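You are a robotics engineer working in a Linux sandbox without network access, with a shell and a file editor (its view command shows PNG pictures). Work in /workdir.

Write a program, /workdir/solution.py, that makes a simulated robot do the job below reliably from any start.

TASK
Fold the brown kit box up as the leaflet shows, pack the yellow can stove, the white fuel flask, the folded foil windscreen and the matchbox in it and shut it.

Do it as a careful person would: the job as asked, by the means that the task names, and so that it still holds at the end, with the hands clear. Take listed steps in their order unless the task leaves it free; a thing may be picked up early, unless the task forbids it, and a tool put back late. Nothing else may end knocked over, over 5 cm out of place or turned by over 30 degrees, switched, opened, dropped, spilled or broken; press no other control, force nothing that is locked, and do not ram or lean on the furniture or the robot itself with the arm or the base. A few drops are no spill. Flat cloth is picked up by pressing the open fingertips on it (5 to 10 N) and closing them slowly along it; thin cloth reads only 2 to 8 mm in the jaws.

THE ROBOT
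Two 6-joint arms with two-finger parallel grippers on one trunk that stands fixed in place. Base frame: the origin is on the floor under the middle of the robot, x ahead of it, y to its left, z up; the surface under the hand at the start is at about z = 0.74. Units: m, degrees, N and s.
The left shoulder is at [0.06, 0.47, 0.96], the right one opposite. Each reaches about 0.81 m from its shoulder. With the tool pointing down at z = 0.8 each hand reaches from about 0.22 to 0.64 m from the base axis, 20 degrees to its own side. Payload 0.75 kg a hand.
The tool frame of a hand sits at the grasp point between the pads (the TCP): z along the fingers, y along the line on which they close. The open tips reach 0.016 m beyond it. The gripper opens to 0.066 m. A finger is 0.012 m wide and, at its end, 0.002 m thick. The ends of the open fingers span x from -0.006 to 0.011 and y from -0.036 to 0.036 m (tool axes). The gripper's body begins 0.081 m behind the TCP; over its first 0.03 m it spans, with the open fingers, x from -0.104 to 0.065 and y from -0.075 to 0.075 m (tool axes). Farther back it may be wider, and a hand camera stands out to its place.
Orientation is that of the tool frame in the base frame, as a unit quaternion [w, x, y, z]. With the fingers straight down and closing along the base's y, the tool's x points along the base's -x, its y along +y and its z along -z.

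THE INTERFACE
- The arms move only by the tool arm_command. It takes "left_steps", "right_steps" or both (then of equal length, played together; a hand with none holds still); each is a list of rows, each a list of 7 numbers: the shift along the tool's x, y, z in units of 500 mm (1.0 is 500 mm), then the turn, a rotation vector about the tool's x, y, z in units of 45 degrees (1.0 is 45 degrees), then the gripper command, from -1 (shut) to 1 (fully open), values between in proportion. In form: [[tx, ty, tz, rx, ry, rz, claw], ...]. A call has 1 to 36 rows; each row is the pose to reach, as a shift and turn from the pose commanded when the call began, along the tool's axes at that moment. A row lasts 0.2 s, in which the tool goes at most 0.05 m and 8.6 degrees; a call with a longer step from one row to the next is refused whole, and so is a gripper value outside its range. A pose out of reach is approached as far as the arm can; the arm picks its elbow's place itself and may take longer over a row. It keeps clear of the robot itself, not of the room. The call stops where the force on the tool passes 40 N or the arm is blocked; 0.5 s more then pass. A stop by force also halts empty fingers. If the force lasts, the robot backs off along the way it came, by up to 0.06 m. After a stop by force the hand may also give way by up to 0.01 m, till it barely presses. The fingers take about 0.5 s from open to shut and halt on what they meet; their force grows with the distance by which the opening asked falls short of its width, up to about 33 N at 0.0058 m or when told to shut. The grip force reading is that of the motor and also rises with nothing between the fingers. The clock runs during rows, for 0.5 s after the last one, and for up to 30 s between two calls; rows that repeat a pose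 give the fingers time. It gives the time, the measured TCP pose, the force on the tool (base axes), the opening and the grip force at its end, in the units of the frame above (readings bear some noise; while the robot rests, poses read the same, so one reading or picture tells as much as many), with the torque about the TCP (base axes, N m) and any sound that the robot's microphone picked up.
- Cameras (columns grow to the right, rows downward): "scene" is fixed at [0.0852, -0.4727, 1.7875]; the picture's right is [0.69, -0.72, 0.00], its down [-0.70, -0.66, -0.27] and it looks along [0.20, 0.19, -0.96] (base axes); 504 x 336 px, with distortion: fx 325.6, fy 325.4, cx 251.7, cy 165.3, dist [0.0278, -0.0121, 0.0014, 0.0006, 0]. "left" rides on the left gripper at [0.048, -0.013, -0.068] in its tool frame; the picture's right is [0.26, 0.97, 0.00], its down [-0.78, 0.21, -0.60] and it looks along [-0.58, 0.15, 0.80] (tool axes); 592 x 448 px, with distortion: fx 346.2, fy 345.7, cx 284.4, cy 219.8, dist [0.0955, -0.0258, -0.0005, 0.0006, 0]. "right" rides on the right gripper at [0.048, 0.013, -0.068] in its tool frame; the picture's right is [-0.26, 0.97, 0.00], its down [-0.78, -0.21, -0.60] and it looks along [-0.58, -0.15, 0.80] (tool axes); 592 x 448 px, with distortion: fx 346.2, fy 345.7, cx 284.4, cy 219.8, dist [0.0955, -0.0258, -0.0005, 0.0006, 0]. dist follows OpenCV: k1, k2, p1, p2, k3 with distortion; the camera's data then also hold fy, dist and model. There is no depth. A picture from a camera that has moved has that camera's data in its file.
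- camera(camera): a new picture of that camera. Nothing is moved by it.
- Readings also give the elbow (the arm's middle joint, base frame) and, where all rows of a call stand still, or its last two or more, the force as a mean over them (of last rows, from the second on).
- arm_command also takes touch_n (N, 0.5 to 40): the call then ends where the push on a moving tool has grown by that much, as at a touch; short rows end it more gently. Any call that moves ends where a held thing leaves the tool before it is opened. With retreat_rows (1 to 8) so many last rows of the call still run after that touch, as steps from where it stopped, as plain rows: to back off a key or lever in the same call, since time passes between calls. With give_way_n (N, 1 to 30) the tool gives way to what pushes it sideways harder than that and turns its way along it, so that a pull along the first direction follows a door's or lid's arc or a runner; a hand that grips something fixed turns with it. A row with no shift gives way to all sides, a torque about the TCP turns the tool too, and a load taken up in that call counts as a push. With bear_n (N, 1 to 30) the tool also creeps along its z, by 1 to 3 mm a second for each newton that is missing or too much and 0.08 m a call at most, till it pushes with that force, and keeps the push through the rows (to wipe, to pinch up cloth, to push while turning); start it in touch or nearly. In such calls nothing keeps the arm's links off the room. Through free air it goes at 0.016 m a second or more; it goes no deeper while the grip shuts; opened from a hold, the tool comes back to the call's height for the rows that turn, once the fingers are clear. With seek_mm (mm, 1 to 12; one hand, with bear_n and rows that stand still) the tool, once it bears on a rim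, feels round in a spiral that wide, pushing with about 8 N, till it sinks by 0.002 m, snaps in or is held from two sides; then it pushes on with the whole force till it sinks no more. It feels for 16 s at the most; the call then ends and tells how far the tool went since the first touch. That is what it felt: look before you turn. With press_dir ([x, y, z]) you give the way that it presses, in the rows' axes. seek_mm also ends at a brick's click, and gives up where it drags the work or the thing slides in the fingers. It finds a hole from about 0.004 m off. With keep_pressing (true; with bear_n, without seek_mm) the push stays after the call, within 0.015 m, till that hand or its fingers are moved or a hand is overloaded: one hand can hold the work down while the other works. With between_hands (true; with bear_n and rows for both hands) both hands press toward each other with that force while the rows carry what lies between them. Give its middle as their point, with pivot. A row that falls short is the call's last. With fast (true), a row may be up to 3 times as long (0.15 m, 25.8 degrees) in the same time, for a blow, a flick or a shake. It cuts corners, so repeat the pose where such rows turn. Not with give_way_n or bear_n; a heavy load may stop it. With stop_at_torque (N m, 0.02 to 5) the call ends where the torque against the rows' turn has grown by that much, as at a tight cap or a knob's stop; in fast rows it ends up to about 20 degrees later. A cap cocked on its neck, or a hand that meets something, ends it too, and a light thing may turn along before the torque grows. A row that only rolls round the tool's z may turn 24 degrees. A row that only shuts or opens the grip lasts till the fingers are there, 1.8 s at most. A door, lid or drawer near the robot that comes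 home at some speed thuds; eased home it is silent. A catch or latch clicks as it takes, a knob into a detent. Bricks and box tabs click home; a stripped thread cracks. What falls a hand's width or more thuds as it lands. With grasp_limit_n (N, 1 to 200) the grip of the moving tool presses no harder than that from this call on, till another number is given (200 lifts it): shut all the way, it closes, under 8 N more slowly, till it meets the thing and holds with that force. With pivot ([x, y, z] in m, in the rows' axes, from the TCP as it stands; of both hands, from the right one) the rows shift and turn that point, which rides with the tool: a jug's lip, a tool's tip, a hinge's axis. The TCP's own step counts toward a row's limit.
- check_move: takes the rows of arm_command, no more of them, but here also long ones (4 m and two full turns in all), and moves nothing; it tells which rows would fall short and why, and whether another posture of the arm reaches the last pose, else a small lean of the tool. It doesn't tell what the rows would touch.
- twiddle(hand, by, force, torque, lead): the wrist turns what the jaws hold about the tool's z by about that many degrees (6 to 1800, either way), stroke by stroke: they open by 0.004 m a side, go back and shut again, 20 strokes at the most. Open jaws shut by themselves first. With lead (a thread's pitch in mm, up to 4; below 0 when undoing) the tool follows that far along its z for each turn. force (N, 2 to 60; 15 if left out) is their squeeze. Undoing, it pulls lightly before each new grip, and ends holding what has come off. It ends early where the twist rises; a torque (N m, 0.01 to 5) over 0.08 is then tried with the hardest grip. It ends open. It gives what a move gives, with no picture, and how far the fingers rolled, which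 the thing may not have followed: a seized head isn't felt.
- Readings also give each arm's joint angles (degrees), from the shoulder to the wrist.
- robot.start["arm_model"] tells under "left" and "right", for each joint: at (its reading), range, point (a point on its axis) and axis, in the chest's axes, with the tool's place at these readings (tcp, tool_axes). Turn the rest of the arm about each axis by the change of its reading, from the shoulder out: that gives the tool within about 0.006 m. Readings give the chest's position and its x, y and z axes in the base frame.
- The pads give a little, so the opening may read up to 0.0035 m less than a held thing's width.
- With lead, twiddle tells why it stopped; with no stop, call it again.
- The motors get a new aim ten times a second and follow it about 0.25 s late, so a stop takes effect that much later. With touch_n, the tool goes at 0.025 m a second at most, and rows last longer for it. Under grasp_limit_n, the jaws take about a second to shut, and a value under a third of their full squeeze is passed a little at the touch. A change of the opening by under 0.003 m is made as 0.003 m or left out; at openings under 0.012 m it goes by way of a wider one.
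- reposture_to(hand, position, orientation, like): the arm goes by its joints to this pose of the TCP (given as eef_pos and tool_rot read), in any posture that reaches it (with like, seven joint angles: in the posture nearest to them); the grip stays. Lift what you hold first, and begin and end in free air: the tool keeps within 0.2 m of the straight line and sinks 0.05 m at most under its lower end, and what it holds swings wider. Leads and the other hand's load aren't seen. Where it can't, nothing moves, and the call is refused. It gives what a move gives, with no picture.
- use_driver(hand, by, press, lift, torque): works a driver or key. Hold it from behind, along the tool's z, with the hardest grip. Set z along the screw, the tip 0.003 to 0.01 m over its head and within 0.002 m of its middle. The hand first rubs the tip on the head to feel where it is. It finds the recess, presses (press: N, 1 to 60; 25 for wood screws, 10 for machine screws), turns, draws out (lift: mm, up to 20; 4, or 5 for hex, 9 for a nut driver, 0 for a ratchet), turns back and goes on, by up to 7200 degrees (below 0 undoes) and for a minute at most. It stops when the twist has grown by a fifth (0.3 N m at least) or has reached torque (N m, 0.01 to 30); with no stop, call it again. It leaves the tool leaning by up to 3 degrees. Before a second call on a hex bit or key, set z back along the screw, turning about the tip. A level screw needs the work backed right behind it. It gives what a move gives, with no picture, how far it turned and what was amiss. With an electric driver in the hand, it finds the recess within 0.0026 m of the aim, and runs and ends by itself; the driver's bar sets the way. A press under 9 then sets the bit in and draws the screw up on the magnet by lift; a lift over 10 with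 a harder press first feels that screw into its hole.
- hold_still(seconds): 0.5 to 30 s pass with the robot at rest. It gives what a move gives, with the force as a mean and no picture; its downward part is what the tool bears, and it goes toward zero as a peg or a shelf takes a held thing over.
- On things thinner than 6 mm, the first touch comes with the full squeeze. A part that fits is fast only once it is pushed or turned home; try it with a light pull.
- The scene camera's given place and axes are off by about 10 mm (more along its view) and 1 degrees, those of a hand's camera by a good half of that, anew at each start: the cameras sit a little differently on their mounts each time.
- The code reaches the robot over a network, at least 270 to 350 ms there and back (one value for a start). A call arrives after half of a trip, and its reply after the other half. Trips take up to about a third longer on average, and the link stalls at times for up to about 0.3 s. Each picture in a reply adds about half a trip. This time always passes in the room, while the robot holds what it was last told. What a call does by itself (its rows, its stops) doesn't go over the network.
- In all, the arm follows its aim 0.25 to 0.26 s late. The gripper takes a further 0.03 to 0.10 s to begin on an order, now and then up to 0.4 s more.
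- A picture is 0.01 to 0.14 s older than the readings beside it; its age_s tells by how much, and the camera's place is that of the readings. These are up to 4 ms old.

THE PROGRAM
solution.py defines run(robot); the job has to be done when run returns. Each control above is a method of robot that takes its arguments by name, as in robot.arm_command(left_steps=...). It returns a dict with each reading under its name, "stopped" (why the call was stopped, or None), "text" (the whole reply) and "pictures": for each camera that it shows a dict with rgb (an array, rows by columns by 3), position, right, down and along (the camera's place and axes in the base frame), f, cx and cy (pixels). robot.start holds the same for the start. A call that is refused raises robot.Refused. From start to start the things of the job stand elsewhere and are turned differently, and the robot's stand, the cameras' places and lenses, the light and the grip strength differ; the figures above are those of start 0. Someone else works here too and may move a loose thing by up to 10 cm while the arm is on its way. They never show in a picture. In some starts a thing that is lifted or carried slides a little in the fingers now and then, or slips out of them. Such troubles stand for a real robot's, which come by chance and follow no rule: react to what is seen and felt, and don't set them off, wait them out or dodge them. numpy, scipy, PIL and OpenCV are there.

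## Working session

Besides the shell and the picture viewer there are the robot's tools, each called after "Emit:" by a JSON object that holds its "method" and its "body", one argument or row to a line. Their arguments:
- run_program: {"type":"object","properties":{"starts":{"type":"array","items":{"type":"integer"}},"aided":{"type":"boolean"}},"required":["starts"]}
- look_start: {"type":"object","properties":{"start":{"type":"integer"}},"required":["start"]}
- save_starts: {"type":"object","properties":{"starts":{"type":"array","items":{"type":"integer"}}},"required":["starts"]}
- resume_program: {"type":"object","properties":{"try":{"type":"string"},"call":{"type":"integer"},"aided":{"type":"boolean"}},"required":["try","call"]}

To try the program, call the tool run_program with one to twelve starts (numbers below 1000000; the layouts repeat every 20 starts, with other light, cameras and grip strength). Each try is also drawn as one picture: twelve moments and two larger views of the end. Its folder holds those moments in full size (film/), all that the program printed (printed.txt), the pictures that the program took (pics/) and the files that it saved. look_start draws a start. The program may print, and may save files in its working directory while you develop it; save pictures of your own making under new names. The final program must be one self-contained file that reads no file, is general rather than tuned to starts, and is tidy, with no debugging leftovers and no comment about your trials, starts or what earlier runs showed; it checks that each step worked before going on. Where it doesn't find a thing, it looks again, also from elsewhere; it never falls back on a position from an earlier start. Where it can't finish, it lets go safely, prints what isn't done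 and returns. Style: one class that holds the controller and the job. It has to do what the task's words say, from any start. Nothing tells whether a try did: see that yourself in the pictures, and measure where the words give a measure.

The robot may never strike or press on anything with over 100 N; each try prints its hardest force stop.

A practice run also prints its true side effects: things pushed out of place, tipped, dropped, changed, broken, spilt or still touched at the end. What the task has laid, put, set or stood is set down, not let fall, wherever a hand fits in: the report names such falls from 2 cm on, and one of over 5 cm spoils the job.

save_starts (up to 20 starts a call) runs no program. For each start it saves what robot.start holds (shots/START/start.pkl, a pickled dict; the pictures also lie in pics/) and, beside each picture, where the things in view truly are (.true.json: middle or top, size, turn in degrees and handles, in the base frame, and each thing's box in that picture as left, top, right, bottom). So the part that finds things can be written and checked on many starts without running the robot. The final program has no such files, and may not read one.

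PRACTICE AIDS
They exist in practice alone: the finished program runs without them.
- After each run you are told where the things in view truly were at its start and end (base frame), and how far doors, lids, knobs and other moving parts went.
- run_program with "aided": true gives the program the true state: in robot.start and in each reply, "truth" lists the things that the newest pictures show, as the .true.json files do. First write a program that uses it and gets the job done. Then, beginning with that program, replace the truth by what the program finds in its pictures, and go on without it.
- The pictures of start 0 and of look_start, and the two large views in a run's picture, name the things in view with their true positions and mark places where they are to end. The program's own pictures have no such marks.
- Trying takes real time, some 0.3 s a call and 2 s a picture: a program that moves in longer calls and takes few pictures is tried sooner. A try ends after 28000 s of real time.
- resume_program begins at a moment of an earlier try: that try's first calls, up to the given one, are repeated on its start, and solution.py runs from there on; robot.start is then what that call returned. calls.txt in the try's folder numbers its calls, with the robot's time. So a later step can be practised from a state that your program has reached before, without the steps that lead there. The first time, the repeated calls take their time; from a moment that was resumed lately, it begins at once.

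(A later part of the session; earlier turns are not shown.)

```bash
cd /workdir && cat src/p4_fold.py src/p5_front.py
```

```text
    # ------------------------------------------------------------------ folding
    def at(self, x, y, z):
        """A point of the box, z above the table."""
        return self.origin + self.axes @ [x, y, z]

    def best_turn(self, poses):
        """Of the two ways to turn the hand about its fingers, the one that suits the joints through poses."""
        options = []
        for flip in (np.eye(3), rot(Z, 180)):
            q, margin = None, np.inf
            for p, r in poses:
                q = inverse('right', p, r @ flip, q)
                margin = min(margin, joint_margin(q))
            roll = inverse('right', poses[0][0], poses[0][1] @ flip)[5] - self.target['right'][5]
            options.append((min(margin, 25) - abs(roll) / 50, flip))
        return max(options, key=lambda option: option[0])[1]

    def go_over(self, p, axes, opening, height=.12):
        """Bring the right hand over a place, clear of the box on its way."""
        now, r = self.aim('right')
        if now[2] < TABLE + height - .005:
            self.move('right', ([*now[:2], TABLE + height], r), step=.03)
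        self.swing('right', [*p[:2], max(p[2], TABLE + height)], axes, opening)

    def bear(self, force):
        """With the tips down, push till about that force is felt."""
        for _ in range(3):
            miss = force - self.reply['right_contact_force'][2]
            if abs(miss) < 3:
                break
            push = np.clip(.7 * miss - self.push['right'][2], 6, force + 5)
            self.move('right', (None, None, None, -Z * push), rest=1)

    def press(self, p, axes, force):
        """Set the tips down and bear on them; returns how much higher than aimed they came to rest."""
        self.move('right', (p + Z * .004, axes))
        self.move('right', (p, axes, None, -Z * 4), step=.003, rest=1)
        rise = self.pose('right')[0][2] - p[2]
        self.move('right', (p + Z * rise, axes, None, -Z * force * .6), rest=1)
        self.bear(force)
        return self.pose('right')[0][2] - p[2]

    def slide_blank(self, tolerance=.018, place=WORK_PLACE):
        """Drag the box to the place, by its floor and its lid in turn."""
        spots = np.array([[0, .0, CARD + TIP], [0, -.25, CARD + TIP]])
        for _ in range(6):
            self.locate()
            shifts = [place + spot - self.at(*spot) for spot in spots]
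            if max(map(np.linalg.norm, shifts)) < tolerance:
                return
            i = int(np.argmax(np.linalg.norm(shifts, axis=1) + [.005, 0]))
            p, shift = self.at(*spots[i]), shifts[i]
            turn = np.degrees(np.arcsin(np.clip(-shift @ self.axes[:, 0] / (spots[i] - spots[1 - i])[1], -.6, .6)))
            axes = DOWN @ self.best_turn([(p, DOWN)])
            self.go_over(p, axes, 0)
            goal = p + shift + Z * self.press(p, axes, 12)
            self.move('right', (goal, rot(Z, turn) @ axes), step=.012, turn=3, rest=1)
            for _ in range(2):
                miss = (goal - self.pose('right')[0]) * [1, 1, 0]
                if np.linalg.norm(miss) > .003:
                    self.move('right', (self.aim('right')[0] + miss,), step=.006, rest=1)
            self.say('slid')
            self.move('right', (self.pose('right')[0], None, None, np.zeros(3)), (goal + Z * .1,))

    def tip_pose(self, point, tilt, off):
        """The tool across the crease in work, leaning inward by tilt, with the spot that lies
        so far outward of the middle between its tips at the point."""
        lean = rot(np.cross(self.outward, Z), tilt)
        return point + lean @ (Z * TIP - self.outward * off), lean @ tool_frame(-Z, self.outward) @ self.turn

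    def tip_now(self, off):
        p, axes = self.pose('right')
        return p + axes[:, 2] * TIP + axes[:, 1] * np.sign(axes[:, 1] @ self.outward) * off

    def catch_flat(self, edge, wide):
        """Bring the outer tip against the edge of a flat panel and the inner one down on the card;
        returns the tilt at which both bear."""
        about, tilt = np.cross(self.outward, Z), -6
        spot = edge + self.outward * .006
        self.move('right', (*self.tip_pose(spot + Z * .01, tilt, wide / 2), wide))
        self.move('right', (*self.tip_pose(spot, tilt, wide / 2), None, -Z * 3), step=.003, rest=1)
        spot = edge - self.outward * .005 + Z * (self.tip_now(wide / 2) - edge)[2]
        for lift in (.0005, .0015, .0025):
            self.move('right', (*self.tip_pose(spot + Z * lift, tilt, wide / 2), None, np.zeros(3)), step=.004, rest=1)
            if (self.tip_now(wide / 2) - spot) @ self.outward < .003:
                break
        self.tips('pushed')
        spot[:2] = self.tip_now(wide / 2)[:2]
        self.move('right', (*self.tip_pose(spot, tilt, wide / 2), None, -Z * 14), rest=1)
        self.tips('pressed')
        first = self.reply['right_wrist_torque'] @ about
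        while tilt < 1 and first - self.reply['right_wrist_torque'] @ about < .45:
            tilt += .5
            self.move('right', self.tip_pose(spot, tilt, wide / 2), rest=1)
        self.bear(PIN)
        self.tips(f'level {tilt}')
        self.pin = spot - rot(about, tilt) @ self.outward * wide
        return tilt

    def catch_raised(self, edge, wide):
        """Bring the outer finger against the edge of a raised panel and the inner tip down on the card."""
        spot = edge + Z * (CARD + .003)
        self.move('right', (*self.tip_pose(spot + self.outward * .007, 0, wide / 2), wide))
        self.move('right', self.tip_pose(spot - self.outward * .002, 0, wide / 2), step=.004)
        self.pin = edge + Z * CARD - self.outward * (wide + .002)
        self.pin[2] += self.press(*self.tip_pose(self.pin, 0, -wide / 2), PIN)
        self.tips('pressed')
        return 0

    def unpin(self, height):
        self.move('right', (*self.tip_pose(self.pin + Z * .005, 0, -OPEN / 2), OPEN, np.zeros(3)),
                  *[self.tip_pose(self.pin + Z * up + self.outward * .004, 0, -OPEN / 2) for up in (.01, height)])

    def stroke(self, hinge, length, angle, goal, flat):
        """Pin the card inside the crease, catch the panel's edge and swing it up toward the goal angle."""
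        def span(degrees, tilt):
            """The opening at which the outer finger meets the panel."""
            a, t = np.radians([degrees, tilt])
            if degrees - tilt < 90:
                return inside * np.cos(t) + length * np.cos(a - t) + CARD / 2 * np.sin(a - t)
            return (inside * np.sin(a) + CARD * (.5 - .5 * np.cos(a))) / np.sin(a - t)

        inside = 0
        reach = max(span(min(angle, 90), 0), .004)
        inside = .006 if flat else max(min(OPEN - .002 - reach, .82 * length), .003)
        wide, edge = reach + inside, hinge + self.outward * reach
        self.turn = np.eye(3)
        self.turn = self.best_turn([self.tip_pose(edge, t, 0) for t in range(0, MAX_TILT + 1, 6)])
        self.go_over(*self.tip_pose(edge + self.outward * .007, 0, wide / 2), wide)
        tilt = self.catch_flat(edge, wide) if flat else self.catch_raised(edge, wide)
        for _ in range(3):
            self.move('right', (*self.tip_pose(self.pin, tilt, .0005 - wide / 2), wide - .006), grasp_limit_n=GRIP, rest=3)
            if self.reply['right_finger_force'] > 3 or inside < .007 or angle > 40:
                break
            inside, wide = inside - .005, wide - .005
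        if angle < 40:
            inside = max(inside + np.clip(self.reply['right_width'] + .001 - wide, -.005, 0), .003)
        wide = reach + inside
        self.tips('closed')
        way = [(0, t, wide) for t in np.arange(tilt + .5, .5, .5)] if flat else []
        steepest = min(MAX_TILT, np.degrees(np.arcsin(min(.55 * length / inside, 1))))
        goal = min(goal, 90 + steepest + np.degrees(np.arcsin(min((inside * np.cos(np.radians(steepest)) - CARD) / length, 1))))
        up_the_finger = length * np.sin(np.radians(angle))
        for degrees in np.linspace(angle, goal, int((goal - angle) / 5) + 2)[1:]:
            x, z = inside + length * np.cos(np.radians(degrees)), length * np.sin(np.radians(degrees))
            rolling = np.degrees(np.arctan2(z, x) - np.arcsin(min(up_the_finger / np.hypot(x, z), 1)))
            if rolling > steepest and degrees - steepest < 45:
                break
            tilt = min(max(tilt, rolling if degrees - tilt < 52 else 0, degrees - 65), steepest)
            way.append((degrees, tilt, span(degrees, tilt)))
        push = -self.push['right'][2]
        for part in np.array_split(way, (len(way) + 3) // 4):
            rows = []
            for angle, tilt, wide in part:
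                firm = np.interp(angle - tilt, [40, 60], [1, 0])
                pin = self.pin + self.outward * DRAG * tilt * firm + Z * .0025 * np.sin(np.radians(max(tilt, 0)))
                rows.append((*self.tip_pose(pin, tilt, .0005 - wide / 2), wide - .004 - .004 * firm, -Z * push * (.7 + .3 * firm)))
            self.move('right', *rows, turn=2 if flat else 4, rest=1, grasp_limit_n=GRIP if angle < 110 else 20)
            self.say(f' to {angle:.0f} tilt {tilt:.0f} w {wide*1e3:.0f}')
            if flat and self.reply['right_finger_force'] < 1.5:
                return self.move('right', (self.pose('right')[0] + Z * .06, None, None, np.zeros(3)))
            push = np.clip(push + .6 * (PIN * (.7 + .3 * firm) - self.reply['right_contact_force'][2]), 8, 27)
        self.wait(8)
        wide = self.reply['right_width']
        self.move('right', (None, None, None, -Z * 8),
                  *[(*self.tip_pose(self.pin, tilt * (1 - s), -w / 2), w, -Z * 6)
                             for s, w in zip(np.linspace(0, 1, 12), np.linspace(wide, OPEN, 12))][1:], turn=4)
        self.unpin(.1)
        self.say(' released')

    def fold_up(self, name, crease, outward, length, rest, goal, lead=0):
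        """Fold the panel of that length up from the crease, stroke by stroke, till it rests at that angle."""
        for _ in range(10):
            self.slide_blank(.022)
            angle = self.angle(name)
            if angle > rest:
                return
            self.outward = self.axes @ outward
            self.stroke(self.at(*crease, 0), length, max(angle, 0) + lead, goal, angle < 7 and not lead)
        raise Trouble(f'the {name} does not stay up')

    def fold_ear(self, side, end):
        """Take an ear by its faces and turn it in, well past square; bearing on it keeps the box from turning along."""
        name = 'e' + ('L' if side > 0 else 'R') + ('F' if end > 0 else 'B')

        def pose(degrees, height=.027):
            r = self.axes @ lean @ rot(Z, side * end * degrees)
            return hinge + r @ [0, end * .035, height + TIP], r @ tool_frame(-Z, X) @ turn

        for _ in range(4):
            self.slide_blank(.022)
            start = self.angle(name)
            if start > 72:
                return
            lean = rot(Y, side * (90 - self.angle('SL' if side > 0 else 'SR')))
            hinge, turn = self.at(side * .0965, end * .0935, CARD / 2), np.eye(3)
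            turn = self.best_turn([pose(a) for a in np.linspace(start, 145, 9)])
            self.go_over(*pose(start, .08), .04)
            self.move('right', pose(start, .08), pose(start))
            self.move('right', (None, None, 0), grasp_limit_n=20, rest=2)
            self.move('right', (None, None, None, -Z * 6), *[pose(a) for a in np.linspace(start, 145, 19)], turn=8, rest=1)
            self.say(' ear folded')
            self.wait(8)
            self.move('right', *[pose(a) for a in np.linspace(145, 90, 8)], (None, None, None, np.zeros(3)), turn=8)
            self.move('right', (None, None, .03), rest=1)
            self.move('right', pose(90, .08))
            self.say(' ear released')
        raise Trouble('an ear does not stay folded in')

    # ------------------------------------------------------------------ the rolled front wall
    def stand_front(self):
        """Pin the floor and push the front wall upright."""
        self.outward = self.axes[:, 1]
        start = self.angle('F')
        reach = .0595 * np.cos(np.radians(start)) + CARD / 2 * np.sin(np.radians(start))
        inside = min(OPEN - .001 - reach, .038)
        edge = self.at(FORK, .0965 + reach, 0)
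        self.turn = np.eye(3)
        self.turn = self.best_turn([self.tip_pose(edge, t, 0) for t in range(-20, 36, 5)])
        self.go_over(*self.tip_pose(edge + self.outward * .007, 0, (reach + inside) / 2), reach + inside)
        self.catch_raised(edge, reach + inside)

        def row(tilt):
            a, t = np.radians([np.interp(tilt, [0, 30], [start, 94]), tilt])
            wide = min(inside * np.cos(t) + .0595 * np.cos(a - t) + CARD / 2 * (1 - np.sin(t)), OPEN)
            return *self.tip_pose(self.pin + Z * .0025 * np.sin(t), tilt, .0005 - wide / 2), wide - .004, -Z * 18

        self.move('right', *[row(t) for t in range(0, 31, 2)], turn=3, rest=2, grasp_limit_n=8)
        self.move('right', (None, None, self.reply['right_width']), rest=1)
        self.pic('scene', 'right'); self.say('stood')

    def thumb_pose(self, up, y=.0945, back=0):
        """The left hand's shut fingers laid slantwise across the top of the front wall, or drawn back from there."""
        point = self.at(-.062, y, .0595 + up)
        home = unit((SHOULDER['left'] - point) * [1, 1, 0])
        r = tool_frame(-rot(np.cross(Z, home), 49 - 150 * back) @ Z, np.cross(home, Z))
        r = r @ rot(Z, 180) if r[2, 0] > 0 else r
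        return point + home * back - r @ [.012, 0, TIP - .021], r

    def fork(self, tilt, depth, wide):
        """The right hand's outer finger against the upright front wall, its tip that far below the top."""
        t = np.radians(max(tilt, 0))
        return *self.tip_pose(self.at(FORK, .097 + depth * np.sin(t), .061 - depth * np.cos(t)), tilt, wide / 2), wide

    def roll_front(self):
        """The left hand bears on the upright front wall while the right one folds the inner wall down;
        returns whether both tabs clicked."""
        clicks = self.clicks
        self.swing('left', *self.thumb_pose(.07, back=.1), 0)
        self.stand_front()
        self.move('left', self.thumb_pose(.03))
        self.settle('left')
        self.move('left', self.thumb_pose(0), step=.006, rest=1)
        self.pic('scene', 'left'); self.say('thumb on', 'left')
        self.move('left', (None, None, None, -Z * 16), rest=1)
        self.pic('scene', 'left'); self.say('thumb 10', 'left')
        wide = self.reply['right_width']
        depth = (self.at(FORK, .097, .061) - self.tip_now(wide / 2)) @ -self.pose('right')[1][:, 2]
        self.move('right', (*self.fork(28, depth - .002, wide), np.zeros(3)),
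                  *[self.fork(t, depth - .002, w) for t, w in zip(np.linspace(26, 14, 7), np.linspace(wide, OPEN, 7))], rest=1)
        self.pic('scene', 'right'); self.say(f'unpinned {depth*1e3:.0f}')
        self.move('right', *[self.fork(t, np.interp(t, [-20, 14], [.014, depth - .002]), OPEN) for t in np.linspace(10, -20, 8)],
                  *[self.fork(-20, .014, w) for w in np.linspace(OPEN, .046, 6)], rest=1)
        self.pic('scene', 'right'); self.say('over')

        def swept(dip):
            a, tilt = np.radians(dip), np.interp(dip, [0, 45], [-20, 0])
            across = .039 * np.cos(a) + np.interp(dip, [30, 90], [.002, .006])
            return self.fork(tilt, .039 * np.sin(a) - across * np.tan(np.radians(tilt)), across / np.cos(np.radians(tilt)))

        for part in np.array_split(np.arange(0, 91, 5), 3):
            self.move('right', *map(swept, part), step=.008, rest=1, grasp_limit_n=20)
            self.pic('scene', 'right'); self.say(f'swept {part[-1]}')
        self.move('right', (None, None, 0), rest=3)
        self.say('squeezed'); self.say('', 'left')
        self.move('left', (*self.thumb_pose(-.004, .0895), None, -Z * 25), rest=2)
        self.say('thumb 25', 'left')
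        self.move('right', (None, None, .016), rest=2)
        self.move('right', (None, None, 0), rest=5, grasp_limit_n=5)
        self.say('eased')
        for down in (8, 12, 16, 20, 20, 20, 20, 20):
            push = np.clip(34 - self.reply['left_contact_force'][2], 0, 7) - self.push['left'][2]
            stopped = (self.move('left', (None, None, None, -Z * min(push, 52)), rest=1)
                       or self.move('right', (None, None, None, -Z * down), rest=1) or self.wait(4))
            self.say(f'thumb {push:.0f}', 'left'); self.say()
            if stopped or self.clicks - clicks >= 2:
                break
        self.move('right', (None, None, None, np.zeros(3)))
        self.move('left', (None, None, None, np.zeros(3)), self.thumb_pose(.03), self.thumb_pose(.07, back=.1))
        self.move('right', (None, None, .03), rest=2)
        self.move('right', (self.aim('right')[0] + Z * .09,))
        self.park('left')
        self.pic('scene', 'right'); self.say('latched?')
        return self.clicks - clicks >= 2

    def press_front(self):
        """Press the wall top level."""
        self.locate()
        p, r = self.at(0, .0915, .056 + TIP), self.axes @ tool_frame(-Z, X)
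        r = r @ self.best_turn([(p, r)])
        p -= r[:, 0] * .0025
        self.go_over(p, r, 0)
        self.press(p, r, 30)
        self.say('pressed')
        self.wait(12)
        self.say('held')
        self.move('right', (None, None, None, np.zeros(3)), (p + Z * .1,))
        self.pic('right'); self.say('off')

    def fold_front(self):
        self.fold_up('T+I', (0, .156), Y, .05, 90, 178)
        self.fold_up('F', (0, .0965), Y, .0595, 42, 102, lead=2)
        for _ in range(4):
            self.slide_blank(.009, MEETING_PLACE)
            if self.roll_front():
                return self.press_front()
        raise Trouble('the tabs of the front wall are not in their slots')
```

```bash
cd /workdir && cat src/p6_pack.py src/p7_lid.py src/d_log.py x_hg.py e24.py
```

```text
    # ------------------------------------------------------------------ packing
    def grip_pose(self, centre, yaw, size, pitch, roll=0):
        """The tool round a good whose length lies at yaw, its tips just clear of what the good stands on."""
        axes = rot(Z, yaw) @ rot(X, roll) @ rot(Y, pitch) @ DOWN
        low = max(size[2] - .028, .004) + .005 * abs(np.sin(np.radians(pitch))) + OPEN / 2 * abs(np.sin(np.radians(roll)))
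        return centre + Z * (low - size[2] / 2) - axes @ [.0025, 0, TIP] + axes[:, 2] * .004 * abs(pitch) / 45, axes

    def reach_cost(self, hand, p, axes):
        """How awkward a pose is for the arm, with room to lift; infinite out of reach."""
        qs = [inverse(hand, p + Z * z, axes) for z in (0, .09)]
        margin = min(map(joint_margin, qs))
        return np.inf if margin < 2 or min(q[4] for q in qs) < 18 else 20 / margin

    def grips(self, hand, name, pitches):
        """The ways in which the hand can take the good: (cost, yaw, pitch, roll), the best first."""
        centre, yaw = self.goods[name]
        size, ways = GOODS[name][0], []
        for turn in range(0, 360, 15 if size[0] == size[1] else 180):
            for pitch in pitches:
                for roll in (0, -6, 6, -12, 12):
                    p, axes = self.grip_pose(centre, yaw + turn, size, pitch, roll)
                    cost = self.reach_cost(hand, p, axes) + abs(pitch) / 10 + abs(roll) / 3
                    if cost < np.inf and self.fingers_clear(name, centre, yaw + turn):
                        ways.append((cost, yaw + turn, pitch, roll))
        return sorted(ways)

    def fingers_clear(self, name, centre, yaw):
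        across = rot(Z, yaw)[:, 1]
        return all(self.gap(other, centre + side * across * (OPEN / 2 + .004)) > .007
                   for other in self.goods if other != name for side in (-1, 1))

    def gap(self, name, point):
        """How far a point is from a good, seen from above."""
        centre, yaw = self.goods[name]
        local = np.abs((point - centre) @ rot(Z, yaw))[:2] - np.array(GOODS[name][0][:2]) / 2
        return np.linalg.norm(np.maximum(local, 0))

    def travel(self, hand, p, axes, opening=None):
        """Go over a place at the carrying height."""
        now, r = self.aim(hand)
        if now[2] < CARRY - .01:
            self.move(hand, ([*now[:2], CARRY], r), step=.025)
        self.swing(hand, [*p[:2], CARRY], axes, opening)

    def take(self, hand, name, yaw, pitch, roll):
        """Pick the good up; returns whether it is in the hand."""
        size, force = GOODS[name]
        turn = yaw - self.goods[name][1]
        p, axes = self.grip_pose(self.goods[name][0], yaw, size, pitch, roll)
        self.travel(hand, p, axes, OPEN)
        for _ in range(2):
            self.move(hand, (p + Z * (size[2] + .025), axes))
            self.settle(hand)
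            if not self.spot(hand, name):
                return False
            aimed = p
            p, axes = self.grip_pose(self.goods[name][0], yaw if size[0] == size[1] else self.goods[name][1] + turn, size, pitch, roll)
            if np.linalg.norm(p - aimed) > .03:
                return False
            if np.linalg.norm(p - aimed) < .006:
                break
        self.move(hand, (p + Z * min(size[2], .032), axes), step=.01)
        self.settle(hand)
        if self.move(hand, (p, axes), step=.008, rest=1):
            return False
        self.say('down', hand)
        self.move(hand, (None, None, 0), grasp_limit_n=force, rest=6)
        self.say('gripped', hand)
        if abs(self.reply[hand + '_width'] - size[1] + .001) > .005:
            self.move(hand, (None, None, OPEN), rest=2)
            return False
        self.move(hand, ([*p[:2], CARRY],), step=.015)
        return self.holds(hand, name)

    def holds(self, hand, name):
        return self.reply[hand + '_width'] > GOODS[name][0][1] - .008

    def put(self, hand, name, centre, yaw, pitch):
        """Set the good down; returns whether it stayed in the hand till then."""
        size = GOODS[name][0]
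        p, axes = self.grip_pose(centre, yaw, size, pitch)
        self.travel(hand, p, axes)
        self.settle(hand, .002)
        if not self.holds(hand, name):
            return False
        self.move(hand, (p + Z * .015,), step=.012)
        self.settle(hand, .002, 1)
        self.move(hand, (p - Z * .001,), step=.005, rest=1)
        self.say('set', hand)
        self.move(hand, (None, None, min(size[1] + .012, OPEN)), rest=3)
        self.move(hand, (p + Z * .03,), ([*p[:2], CARRY],), step=.015)
        self.goods[name] = centre, yaw
        return True

    def relay(self, name):
        """Bring a good that the right hand can't pack from where it is to a free spot that it reaches well."""
        size, plans = GOODS[name][0], []
        spots = self.free_spots(name)
        for hand in HANDS:
            for cost, yaw, pitch, roll in self.grips(hand, name, range(-40, 41, 10))[:12]:
                for spot in spots:
                    centre = spot + Z * size[2] / 2
                    for new_yaw in range(0, 360, 30):
                        second = min(self.reach_cost('right', *self.grip_pose(centre, new_yaw + t, size, 0)) for t in (0, 180))
                        first = self.reach_cost(hand, *self.grip_pose(centre, new_yaw, size, pitch))
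                        if first + second < np.inf and self.fingers_clear(name, centre, new_yaw):
                            plans.append((cost + first + second, hand, (yaw, pitch, roll), (centre, new_yaw, pitch)))
        if not plans:
            raise Trouble(f'the {name} is out of reach')
        _, hand, grip, place = min(plans, key=lambda plan: plan[0])
        self.park('right' if hand == 'left' else 'left')
        if self.take(hand, name, *grip):
            self.put(hand, name, *place)
        self.park(hand)

    def park(self, hand):
        p, r = self.aim(hand)
        if np.linalg.norm(p - PARK[hand]) > .02:
            if p[2] < CARRY - .01:
                self.move(hand, ([*p[:2], CARRY], r), step=.025)
            self.swing(hand, PARK[hand], DOWN, OPEN)

    def pack_one(self, name):
        size = GOODS[name][0]
        ways = self.grips('right', name, (-10, 0, 10))
        if not ways:
            return self.relay(name)
        _, yaw, pitch, roll = ways[0]
        self.park('left')
        self.locate()
        if self.take('right', name, yaw, pitch, roll):
            centre = self.at(*BERTHS[name], CARD + size[2] / 2)
            along = np.degrees(np.arctan2(self.axes[1, 0], self.axes[0, 0]))
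            yaw = min((along, along + 180), key=lambda a: self.reach_cost('right', *self.grip_pose(centre, a, size, pitch)))
            self.put('right', name, centre, yaw, pitch)

    def packed(self, name):
        return np.abs((self.goods[name][0] - self.origin) @ self.axes)[:2].max() < .08

    def pack(self):
        for _ in range(20):
            self.survey()
            left = [name for name in GOODS if not self.packed(name)]
            if not left:
                return
            self.pack_one(min(left, key=lambda name: np.linalg.norm(self.goods[name][0] - SHOULDER['right'])))
        raise Trouble('the goods are not all packed')

    # ------------------------------------------------------------------ the lid
    def on_lid(self, back, lid, along=.1825, out=0):
        """A point so far along the lid and off its outer face, with the back wall and the lid at these angles."""
        b, f = np.radians([back, back + lid])
        return self.at(0, -.0965 - .053 * np.cos(b) - along * np.cos(f) - out * np.sin(f),
                       CARD / 2 + .053 * np.sin(b) + along * np.sin(f) - out * np.cos(f))

    def shift_box(self, goal):
        """Slide the box by its front wall."""
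        self.locate()
        spot, r = np.array([0, .0933, .034 + TIP]), tool_frame(-Z, Y)
        r = r @ self.best_turn([(self.at(*spot), self.axes @ r), (goal + spot, r)])
        self.go_over(self.at(*spot), self.axes @ r, .034)
        self.move('right', (self.at(*spot), self.axes @ r))
        self.move('right', (None, None, 0), grasp_limit_n=12, rest=3)
        self.move('right', (goal + spot, r, None, -Z * 3), step=.012, rest=1)
        self.move('right', (None, None, .034, np.zeros(3)), rest=2)
        self.move('right', (goal + spot + Z * .08,))
        self.say('shifted')

    def hold_pose(self, back=0):
        """The left hand round the near side wall, leaning toward its own shoulder."""
        r = self.axes @ rot(X, -47)
        return self.at(-.0965, .05, .038) + r[:, 2] * (TIP + back), r @ tool_frame(-Z, X)

    def hold_box(self):
        self.locate()
        p, r = self.hold_pose(.07)
        self.swing('left', p + Z * .04, r, .05)
        self.move('left', (p, r))
        self.settle('left')
        self.move('left', self.hold_pose(), step=.01, rest=1)
        self.move('left', (None, None, 0), grasp_limit_n=200, rest=3)
        self.move('left', (None, None, None, -Z * 10), rest=1)
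        self.say('holding', 'left')

    def let_box_go(self):
        self.move('left', (None, None, .03, np.zeros(3)), (None,), (self.aim('left')[0] + Z * .02,),
                  (self.hold_pose(.05)[0] + Z * .04,), (self.hold_pose(.12)[0] + Z * .04,), step=.012)

    def raise_back(self):
        """Lift the lid by its flap till the back wall stands, and let it sink to where it stays."""
        self.locate()
        flap = self.angle('fl')

        def pose(total, height=.024):
            back = np.interp(total, [0, 40, 112], [0, 26, 80])
            r = self.axes @ rot(X, -min(total + flap - 90, 48))
            return self.on_lid(back, total - back) + r[:, 2] * (height + TIP), r @ tool_frame(-Z, Y) @ turn

        turn = np.eye(3)
        turn = self.best_turn([pose(a) for a in range(0, 113, 16)])
        self.go_over(*pose(0, .07), .04)
        self.move('right', pose(0, .07), pose(0))
        self.move('right', (None, None, 0), grasp_limit_n=12, rest=3)
        for part in np.array_split(np.arange(4, 113, 4), 3):
            self.move('right', *[pose(a) for a in part], step=.012, rest=1)
            self.pic('scene'); self.say(f'raised {part[-1]}')
        self.wait(10)
        self.move('right', *[pose(a) for a in np.arange(112, 55, -4)], step=.012)
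        self.move('right', (None, None, .03), rest=2)
        self.move('right', pose(56, .08), (pose(56, .08)[0] + Z * .04,))
        self.pic('scene'); self.say('released')

    def shut_lid(self):
        """Push the lid over from behind, tuck the flap with the other finger and press it home."""
        self.locate()
        self.outward = -self.axes[:, 1]
        back, lid = self.angle('B'), self.angle('L')

        def pose(back, lid, tilt=-42, wide=0, along=.152, out=.003):
            return *self.tip_pose(self.on_lid(back, lid, along, out), tilt, wide / 2), wide

        self.turn = np.eye(3)
        self.turn = self.best_turn([pose(*a)[:2] for a in ((back, lid), (90, 54), (90, 54, 5), (90, 81, 46))])
        p, r, _ = pose(back, lid, along=.2, out=.05)
        self.swing('right', [*p[:2], TABLE + .3], r, 0)
        self.move('right', (p, r), pose(back, lid, along=.11, out=.03))
        self.say('behind')
        self.move('right', *[pose(back + (90 - back) * s, lid + (40 - lid) * s, along=.11 + .025 * s) for s in np.linspace(0, 1, 10)], step=.012)
        self.pic('scene'); self.say('B up')
        self.move('right', pose(90, 47, along=.144), pose(90, 54), step=.012)
        self.pic('scene'); self.say('54')
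        self.move('right', *[pose(90, 54, -42, w) for w in np.linspace(0, .064, 9)],
                  *[pose(90, 54, t, .064) for t in range(-40, 7, 5)], rest=1)
        self.pic('scene', 'right'); self.say('forked')
        self.move('right', *[pose(90, 54, np.interp(w, [.033, .046], [19, 5]), w) for w in np.linspace(.064, .033, 11)],
                  rest=1, grasp_limit_n=10)
        self.say('tucked')
        self.let_box_go()
        self.say('left off')
        self.move('right', *[pose(90, a, a - 35, np.interp(a, [54, 72], [.03, .021]), np.interp(a, [54, 72], [.152, .158]))
                             for a in range(57, 82, 3)], step=.012, rest=1)
        self.pic('scene', 'right'); self.say('in')
        if self.pose('right')[0][2] - self.aim('right')[0][2] > .008:
            self.move('right', *[pose(90, a, a - 35, .04) for a in (75, 65, 54)], pose(back, lid, wide=.04, along=.2, out=.05))
            return False
        self.park('left')
        self.move('right', *[pose(90, 81, t, w) for t, w in zip(np.linspace(46, 0, 10), np.linspace(.034, .04, 10))], rest=1)
        self.pic('scene'); self.say('level')
        self.move('right', *[pose(90, 81, -3, w) for w in np.linspace(.04, .016, 5)], pose(90, 90, -3, .016), step=.006, rest=1)
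        self.pic('scene'); self.say('down')
        self.wait(15)
        self.move('right', (None, None, None, np.zeros(3)), (self.aim('right')[0] + Z * .1,), step=.005)
        self.pic('scene', 'right'); self.say('off')
        return True
import pickle
SHORT={'front wall':'F','wall top':'T','inner wall':'I','right side':'SR','left side':'SL','right front ear':'eRF','left front ear':'eLF','right back ear':'eRB','left back ear':'eLB','back wall':'B','lid':'L','left lid wing':'wL','right lid wing':'wR','lid flap':'fl'}
class Spy:
    def __init__(s,robot):
        s.r=robot; s.start=robot.start; s.Refused=robot.Refused; s.log=[dict(robot.start,call='start',n=0)]; s.th={}; s.shown={}; s.out=open('out.txt','w'); s.note(robot.start); s.owner=None
    def note(s,o):
        s.last=o
        for t in o.get('truth') or []: s.th[t['name']]=t
    def __getattr__(s,name):
        f=getattr(s.r,name)
        def g(**k):
            o=f(**k); s.note(o); s.log.append(dict(o,call=name,n=len(s.log),args={a:b for a,b in k.items() if not a.endswith('steps')},snap=s.owner.snap() if s.owner else None)); return o
        return g
    def angles(s):
        return ' '.join(f"{SHORT[t['name'][14:]]}={t['now']:.0f}" for t in sorted(s.last.get('truth') or [],key=lambda t:list(SHORT).index(t['name'][14:]) if t['name'][14:] in SHORT else 0) if 'now' in t and t['name'][14:] in SHORT and abs(t['now'])>1.4 and (abs(t['now']-s.shown.get(t['name'],0))>1.2 and not s.shown.update({t['name']:t['now']})))
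    def wall(s):
        T={t['name'][14:]:t for t in s.last.get('truth') or [] if t['name'].startswith('brown')}
        if 'front wall' in T or 'wall top' not in T or '' not in T: return ''
        b=T['']; t=T['wall top']; d=rot(Z,180-b['yaw'])@(np.array(t['centre'])-b['centre'])
        return 'F~%.0f z%.0f'%(np.degrees(np.arctan2(d[2]-(b['centre'][2]-.7415),d[1]-.0965)),(b['centre'][2]-.7415)*2e3)
class Dev(KitBoxPacker):
    def snap(s): return dict(target=dict(s.target),command=dict(s.command),offset=dict(s.offset))
    def tbox(s):
        t=s.robot.th['brown kit box']; return np.array([*t['centre'][:2],.74]),rot(Z,t['yaw']-180)
    def say(s,tag='',h='right'):
        o=s.reply; t=s.robot.th.get('brown kit box',dict(centre=[0]*3,yaw=0,tilt=0)); e=(s.pose(h)[0]-s.aim(h)[0])*1e3
        ex=[f'{k}:{v}' for k,v in o.items() if k not in s.robot.start and 'allow a turn' not in k and 'mean' not in k and 'so far' not in k]
        f=lambda v,n=0:'['+' '.join(f'{a:.{n}f}' for a in v)+']'
        print(f"#{len(s.robot.log)-1} {tag} e{f(e)} F{f(o[h+'_contact_force'])} w{o[h+'_width']*1e3:.1f}/{o[h+'_finger_force']:.0f} b{f(np.array(t['centre'][:2])*1e3)}{(t['yaw'])%360-180:.0f}"+(f" TILT{t['tilt']:.0f}" if t.get('tilt',0)>1.5 else ''),s.robot.angles(),s.robot.wall(),s.depth(),*[x[-110:][:75] for x in ex],file=s.robot.out,flush=True)
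    def depth(s):
        T={t['name'][14:]:t for t in s.robot.last.get('truth') or [] if t['name'].startswith('brown')}
        if not getattr(s,'rolling',0) or 'inner wall' not in T: return ''
        t=T['inner wall']; a=np.array(t['pivot']); e=a+.05*unit(np.array(t['centre'])-a); p,r=s.pose('right'); n=np.sign(r[:,1]@s.outward)
        f=lambda x:'%.0f,%.0f'%((x-p)@r[:,1]*n*1e3,(TIP-(x-p)@r[:,2])*1e3)
        return f'E{f(e)} A{f(a)} t{np.degrees(np.arcsin(r[:,2]@s.outward)):.0f}'
    def tips(s,tag):
        p,r=s.pose('right'); w=s.reply['right_width']; n=s.outward; o,B=s.tbox(); i,u=s.tip_now(-w/2)-o,s.tip_now(w/2)-o
        print(f"  {tag} t{np.degrees(np.arcsin(r[:,2]@n)):.1f} q{s.reply['right_wrist_torque']@np.cross(n,Z):.1f} F{s.reply['right_contact_force'][2]:.0f} i{i@n*1e3:.1f},{i[2]*1e3:.1f} o{u@n*1e3:.1f},{u[2]*1e3:.1f} g{s.reply['right_finger_force']:.0f}",'STOP' if s.reply['stopped'] else '',end=';',file=s.robot.out)
    def locate(s):
        s.pic('scene','right'); s.origin,s.axes=s.tbox()
    def angle(s,name):
        return sum(s.robot.th.get('brown kit box '+k,{'now':0})['now'] for k,v in SHORT.items() if v in name.split('+'))
    NAMES={'stove':'yellow can stove','flask':'white fuel flask','windscreen':'folded foil windscreen','matchbox':'matchbox'}
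    def survey(s):
        s.locate(); s.goods={k:(np.array(s.robot.th[v]['centre']),s.robot.th[v]['yaw']) for k,v in s.NAMES.items()}
    def spot(s,hand,name):
        s.pic(hand); t=s.robot.th[s.NAMES[name]]; old=s.goods[name][1]; s.goods[name]=np.array(t['centre']),old+(t['yaw']-old+90)%180-90; return True
    def free_spots(s,name):
        b=s.robot.th['kit goods board']; r=np.hypot(*GOODS[name][0][:2])/2+.008; out=[]
        for x in np.arange(.30,.44,.02):
            for y in np.arange(-.18,.1,.02):
                p=np.array([x,y,TABLE]); d=np.abs((p-b['centre'])@rot(Z,b['yaw']))[:2]-[.085,.135]
                if min(s.gap(o,p) for o in GOODS if o!=name)<r: continue
                if d.max()<-r: out.append(p+Z*.009)
                elif np.linalg.norm(np.maximum(d,0))>r+.005: out.append(p)
        return sorted(out,key=lambda p:max(np.linalg.norm(p-SHOULDER[h]) for h in HANDS))[:6]
    def pic(s,*cams):
        for c in cams: s.robot.camera(camera=c)
def run(robot):
    spy=Spy(robot); c=Dev(spy); spy.owner=c
    try: job(c)
    except Trouble as e: print('TROUBLE',e)
    finally: pickle.dump(spy.log,open('log.pkl','wb'))
class Hg:
    """hinge helper: H point, n outward, a axis"""
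    def __init__(s,c,H,n,flip=1):
        o,B=c.tbox(); s.H=o+B@np.array(H); s.n=B@np.array(n,float); s.a=np.cross(s.n,Z); s.R0=tool_frame(-Z,flip*s.n)
    def tip(s,d,z,phi,off):   # the point 'off' outward of the tool axis at the tips goes to (d,z) from the hinge
        Q=rot(s.a,phi); R=Q@s.R0
        return s.H+s.n*d+Z*z-Q@(s.n*off-Z*TIP),R
    def pol(s,th,r,phi,off): return s.tip(r*np.cos(np.radians(th)),r*np.sin(np.radians(th)),phi,off)
    def face(s,th,r): return s.pol(th,r,th-90,0)
def arc(f,a,b): return [f(t) for t in np.linspace(a,b,int(abs(b-a)/5)+2)]
OFF={17:([1.66,.04,-.31,-3.89,.5,1.74],[-.28,1.23,-1.24,1.26,1.06,.57]),6:([-.93,-.26,-.09,1.64,1.38,-1.55],[.07,.25,.12,-.29,-1.56,.28]),12:([-.63,-.25,-.04,1.13,.16,-1.5],[-.73,.72,-.21,1.32,-1.22,-1.5])}
def known(c,n): c.offset['right'],c.offset['left']=map(np.array,OFF[n])
def auto(c):
    import itertools
    p=np.array(c.robot.start['right_eef_pos']); n=min(POS,key=lambda k:np.linalg.norm(p-POS[k])); known(c,n)
POS={6: [0.3341, -0.1132, 1.0238], 12: [0.4149, -0.2472, 1.0274], 17: [0.3967, -0.2802, 1.0192]}
def job(c):
    auto(c); h='right'; c.tips=lambda t:None
    c.reposture('left',inverse('left',PARK['left'],DOWN))
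    c.reposture(h,inverse(h,np.array([.36,-.40,.95]),DOWN)); c.locate()
    c.slide_blank()
    c.fold_up('SL',(.0965,.065),X,.0525,85,160)
    c.fold_up('SR',(-.0965,.02),-X,.0525,85,160)
    c.slide_blank(); c.say('EARS')
    for side,end in((1,1),(1,-1),(-1,-1),(-1,1)): c.fold_ear(side,end)
    c.say('FRONT'); c.fold_front(); c.say('LID')
    c.fold_up('fl',(0,-.332),-Y,.0455,88,170)
    c.fold_up('wL',(.092,-.255),X,.0425,90,170)
    c.fold_up('wR',(-.092,-.255),-X,.0425,90,170)
    c.pic('scene','left'); c.pack(); c.say('PACKED')
    c.shift_box(np.array([.37,-.272,TABLE])); c.park('right'); c.hold_box(); c.raise_back(); c.shut_lid(); c.park('right')
    c.wait(20); c.pic('scene','right'); c.robot.shown={}; c.say('end')
```

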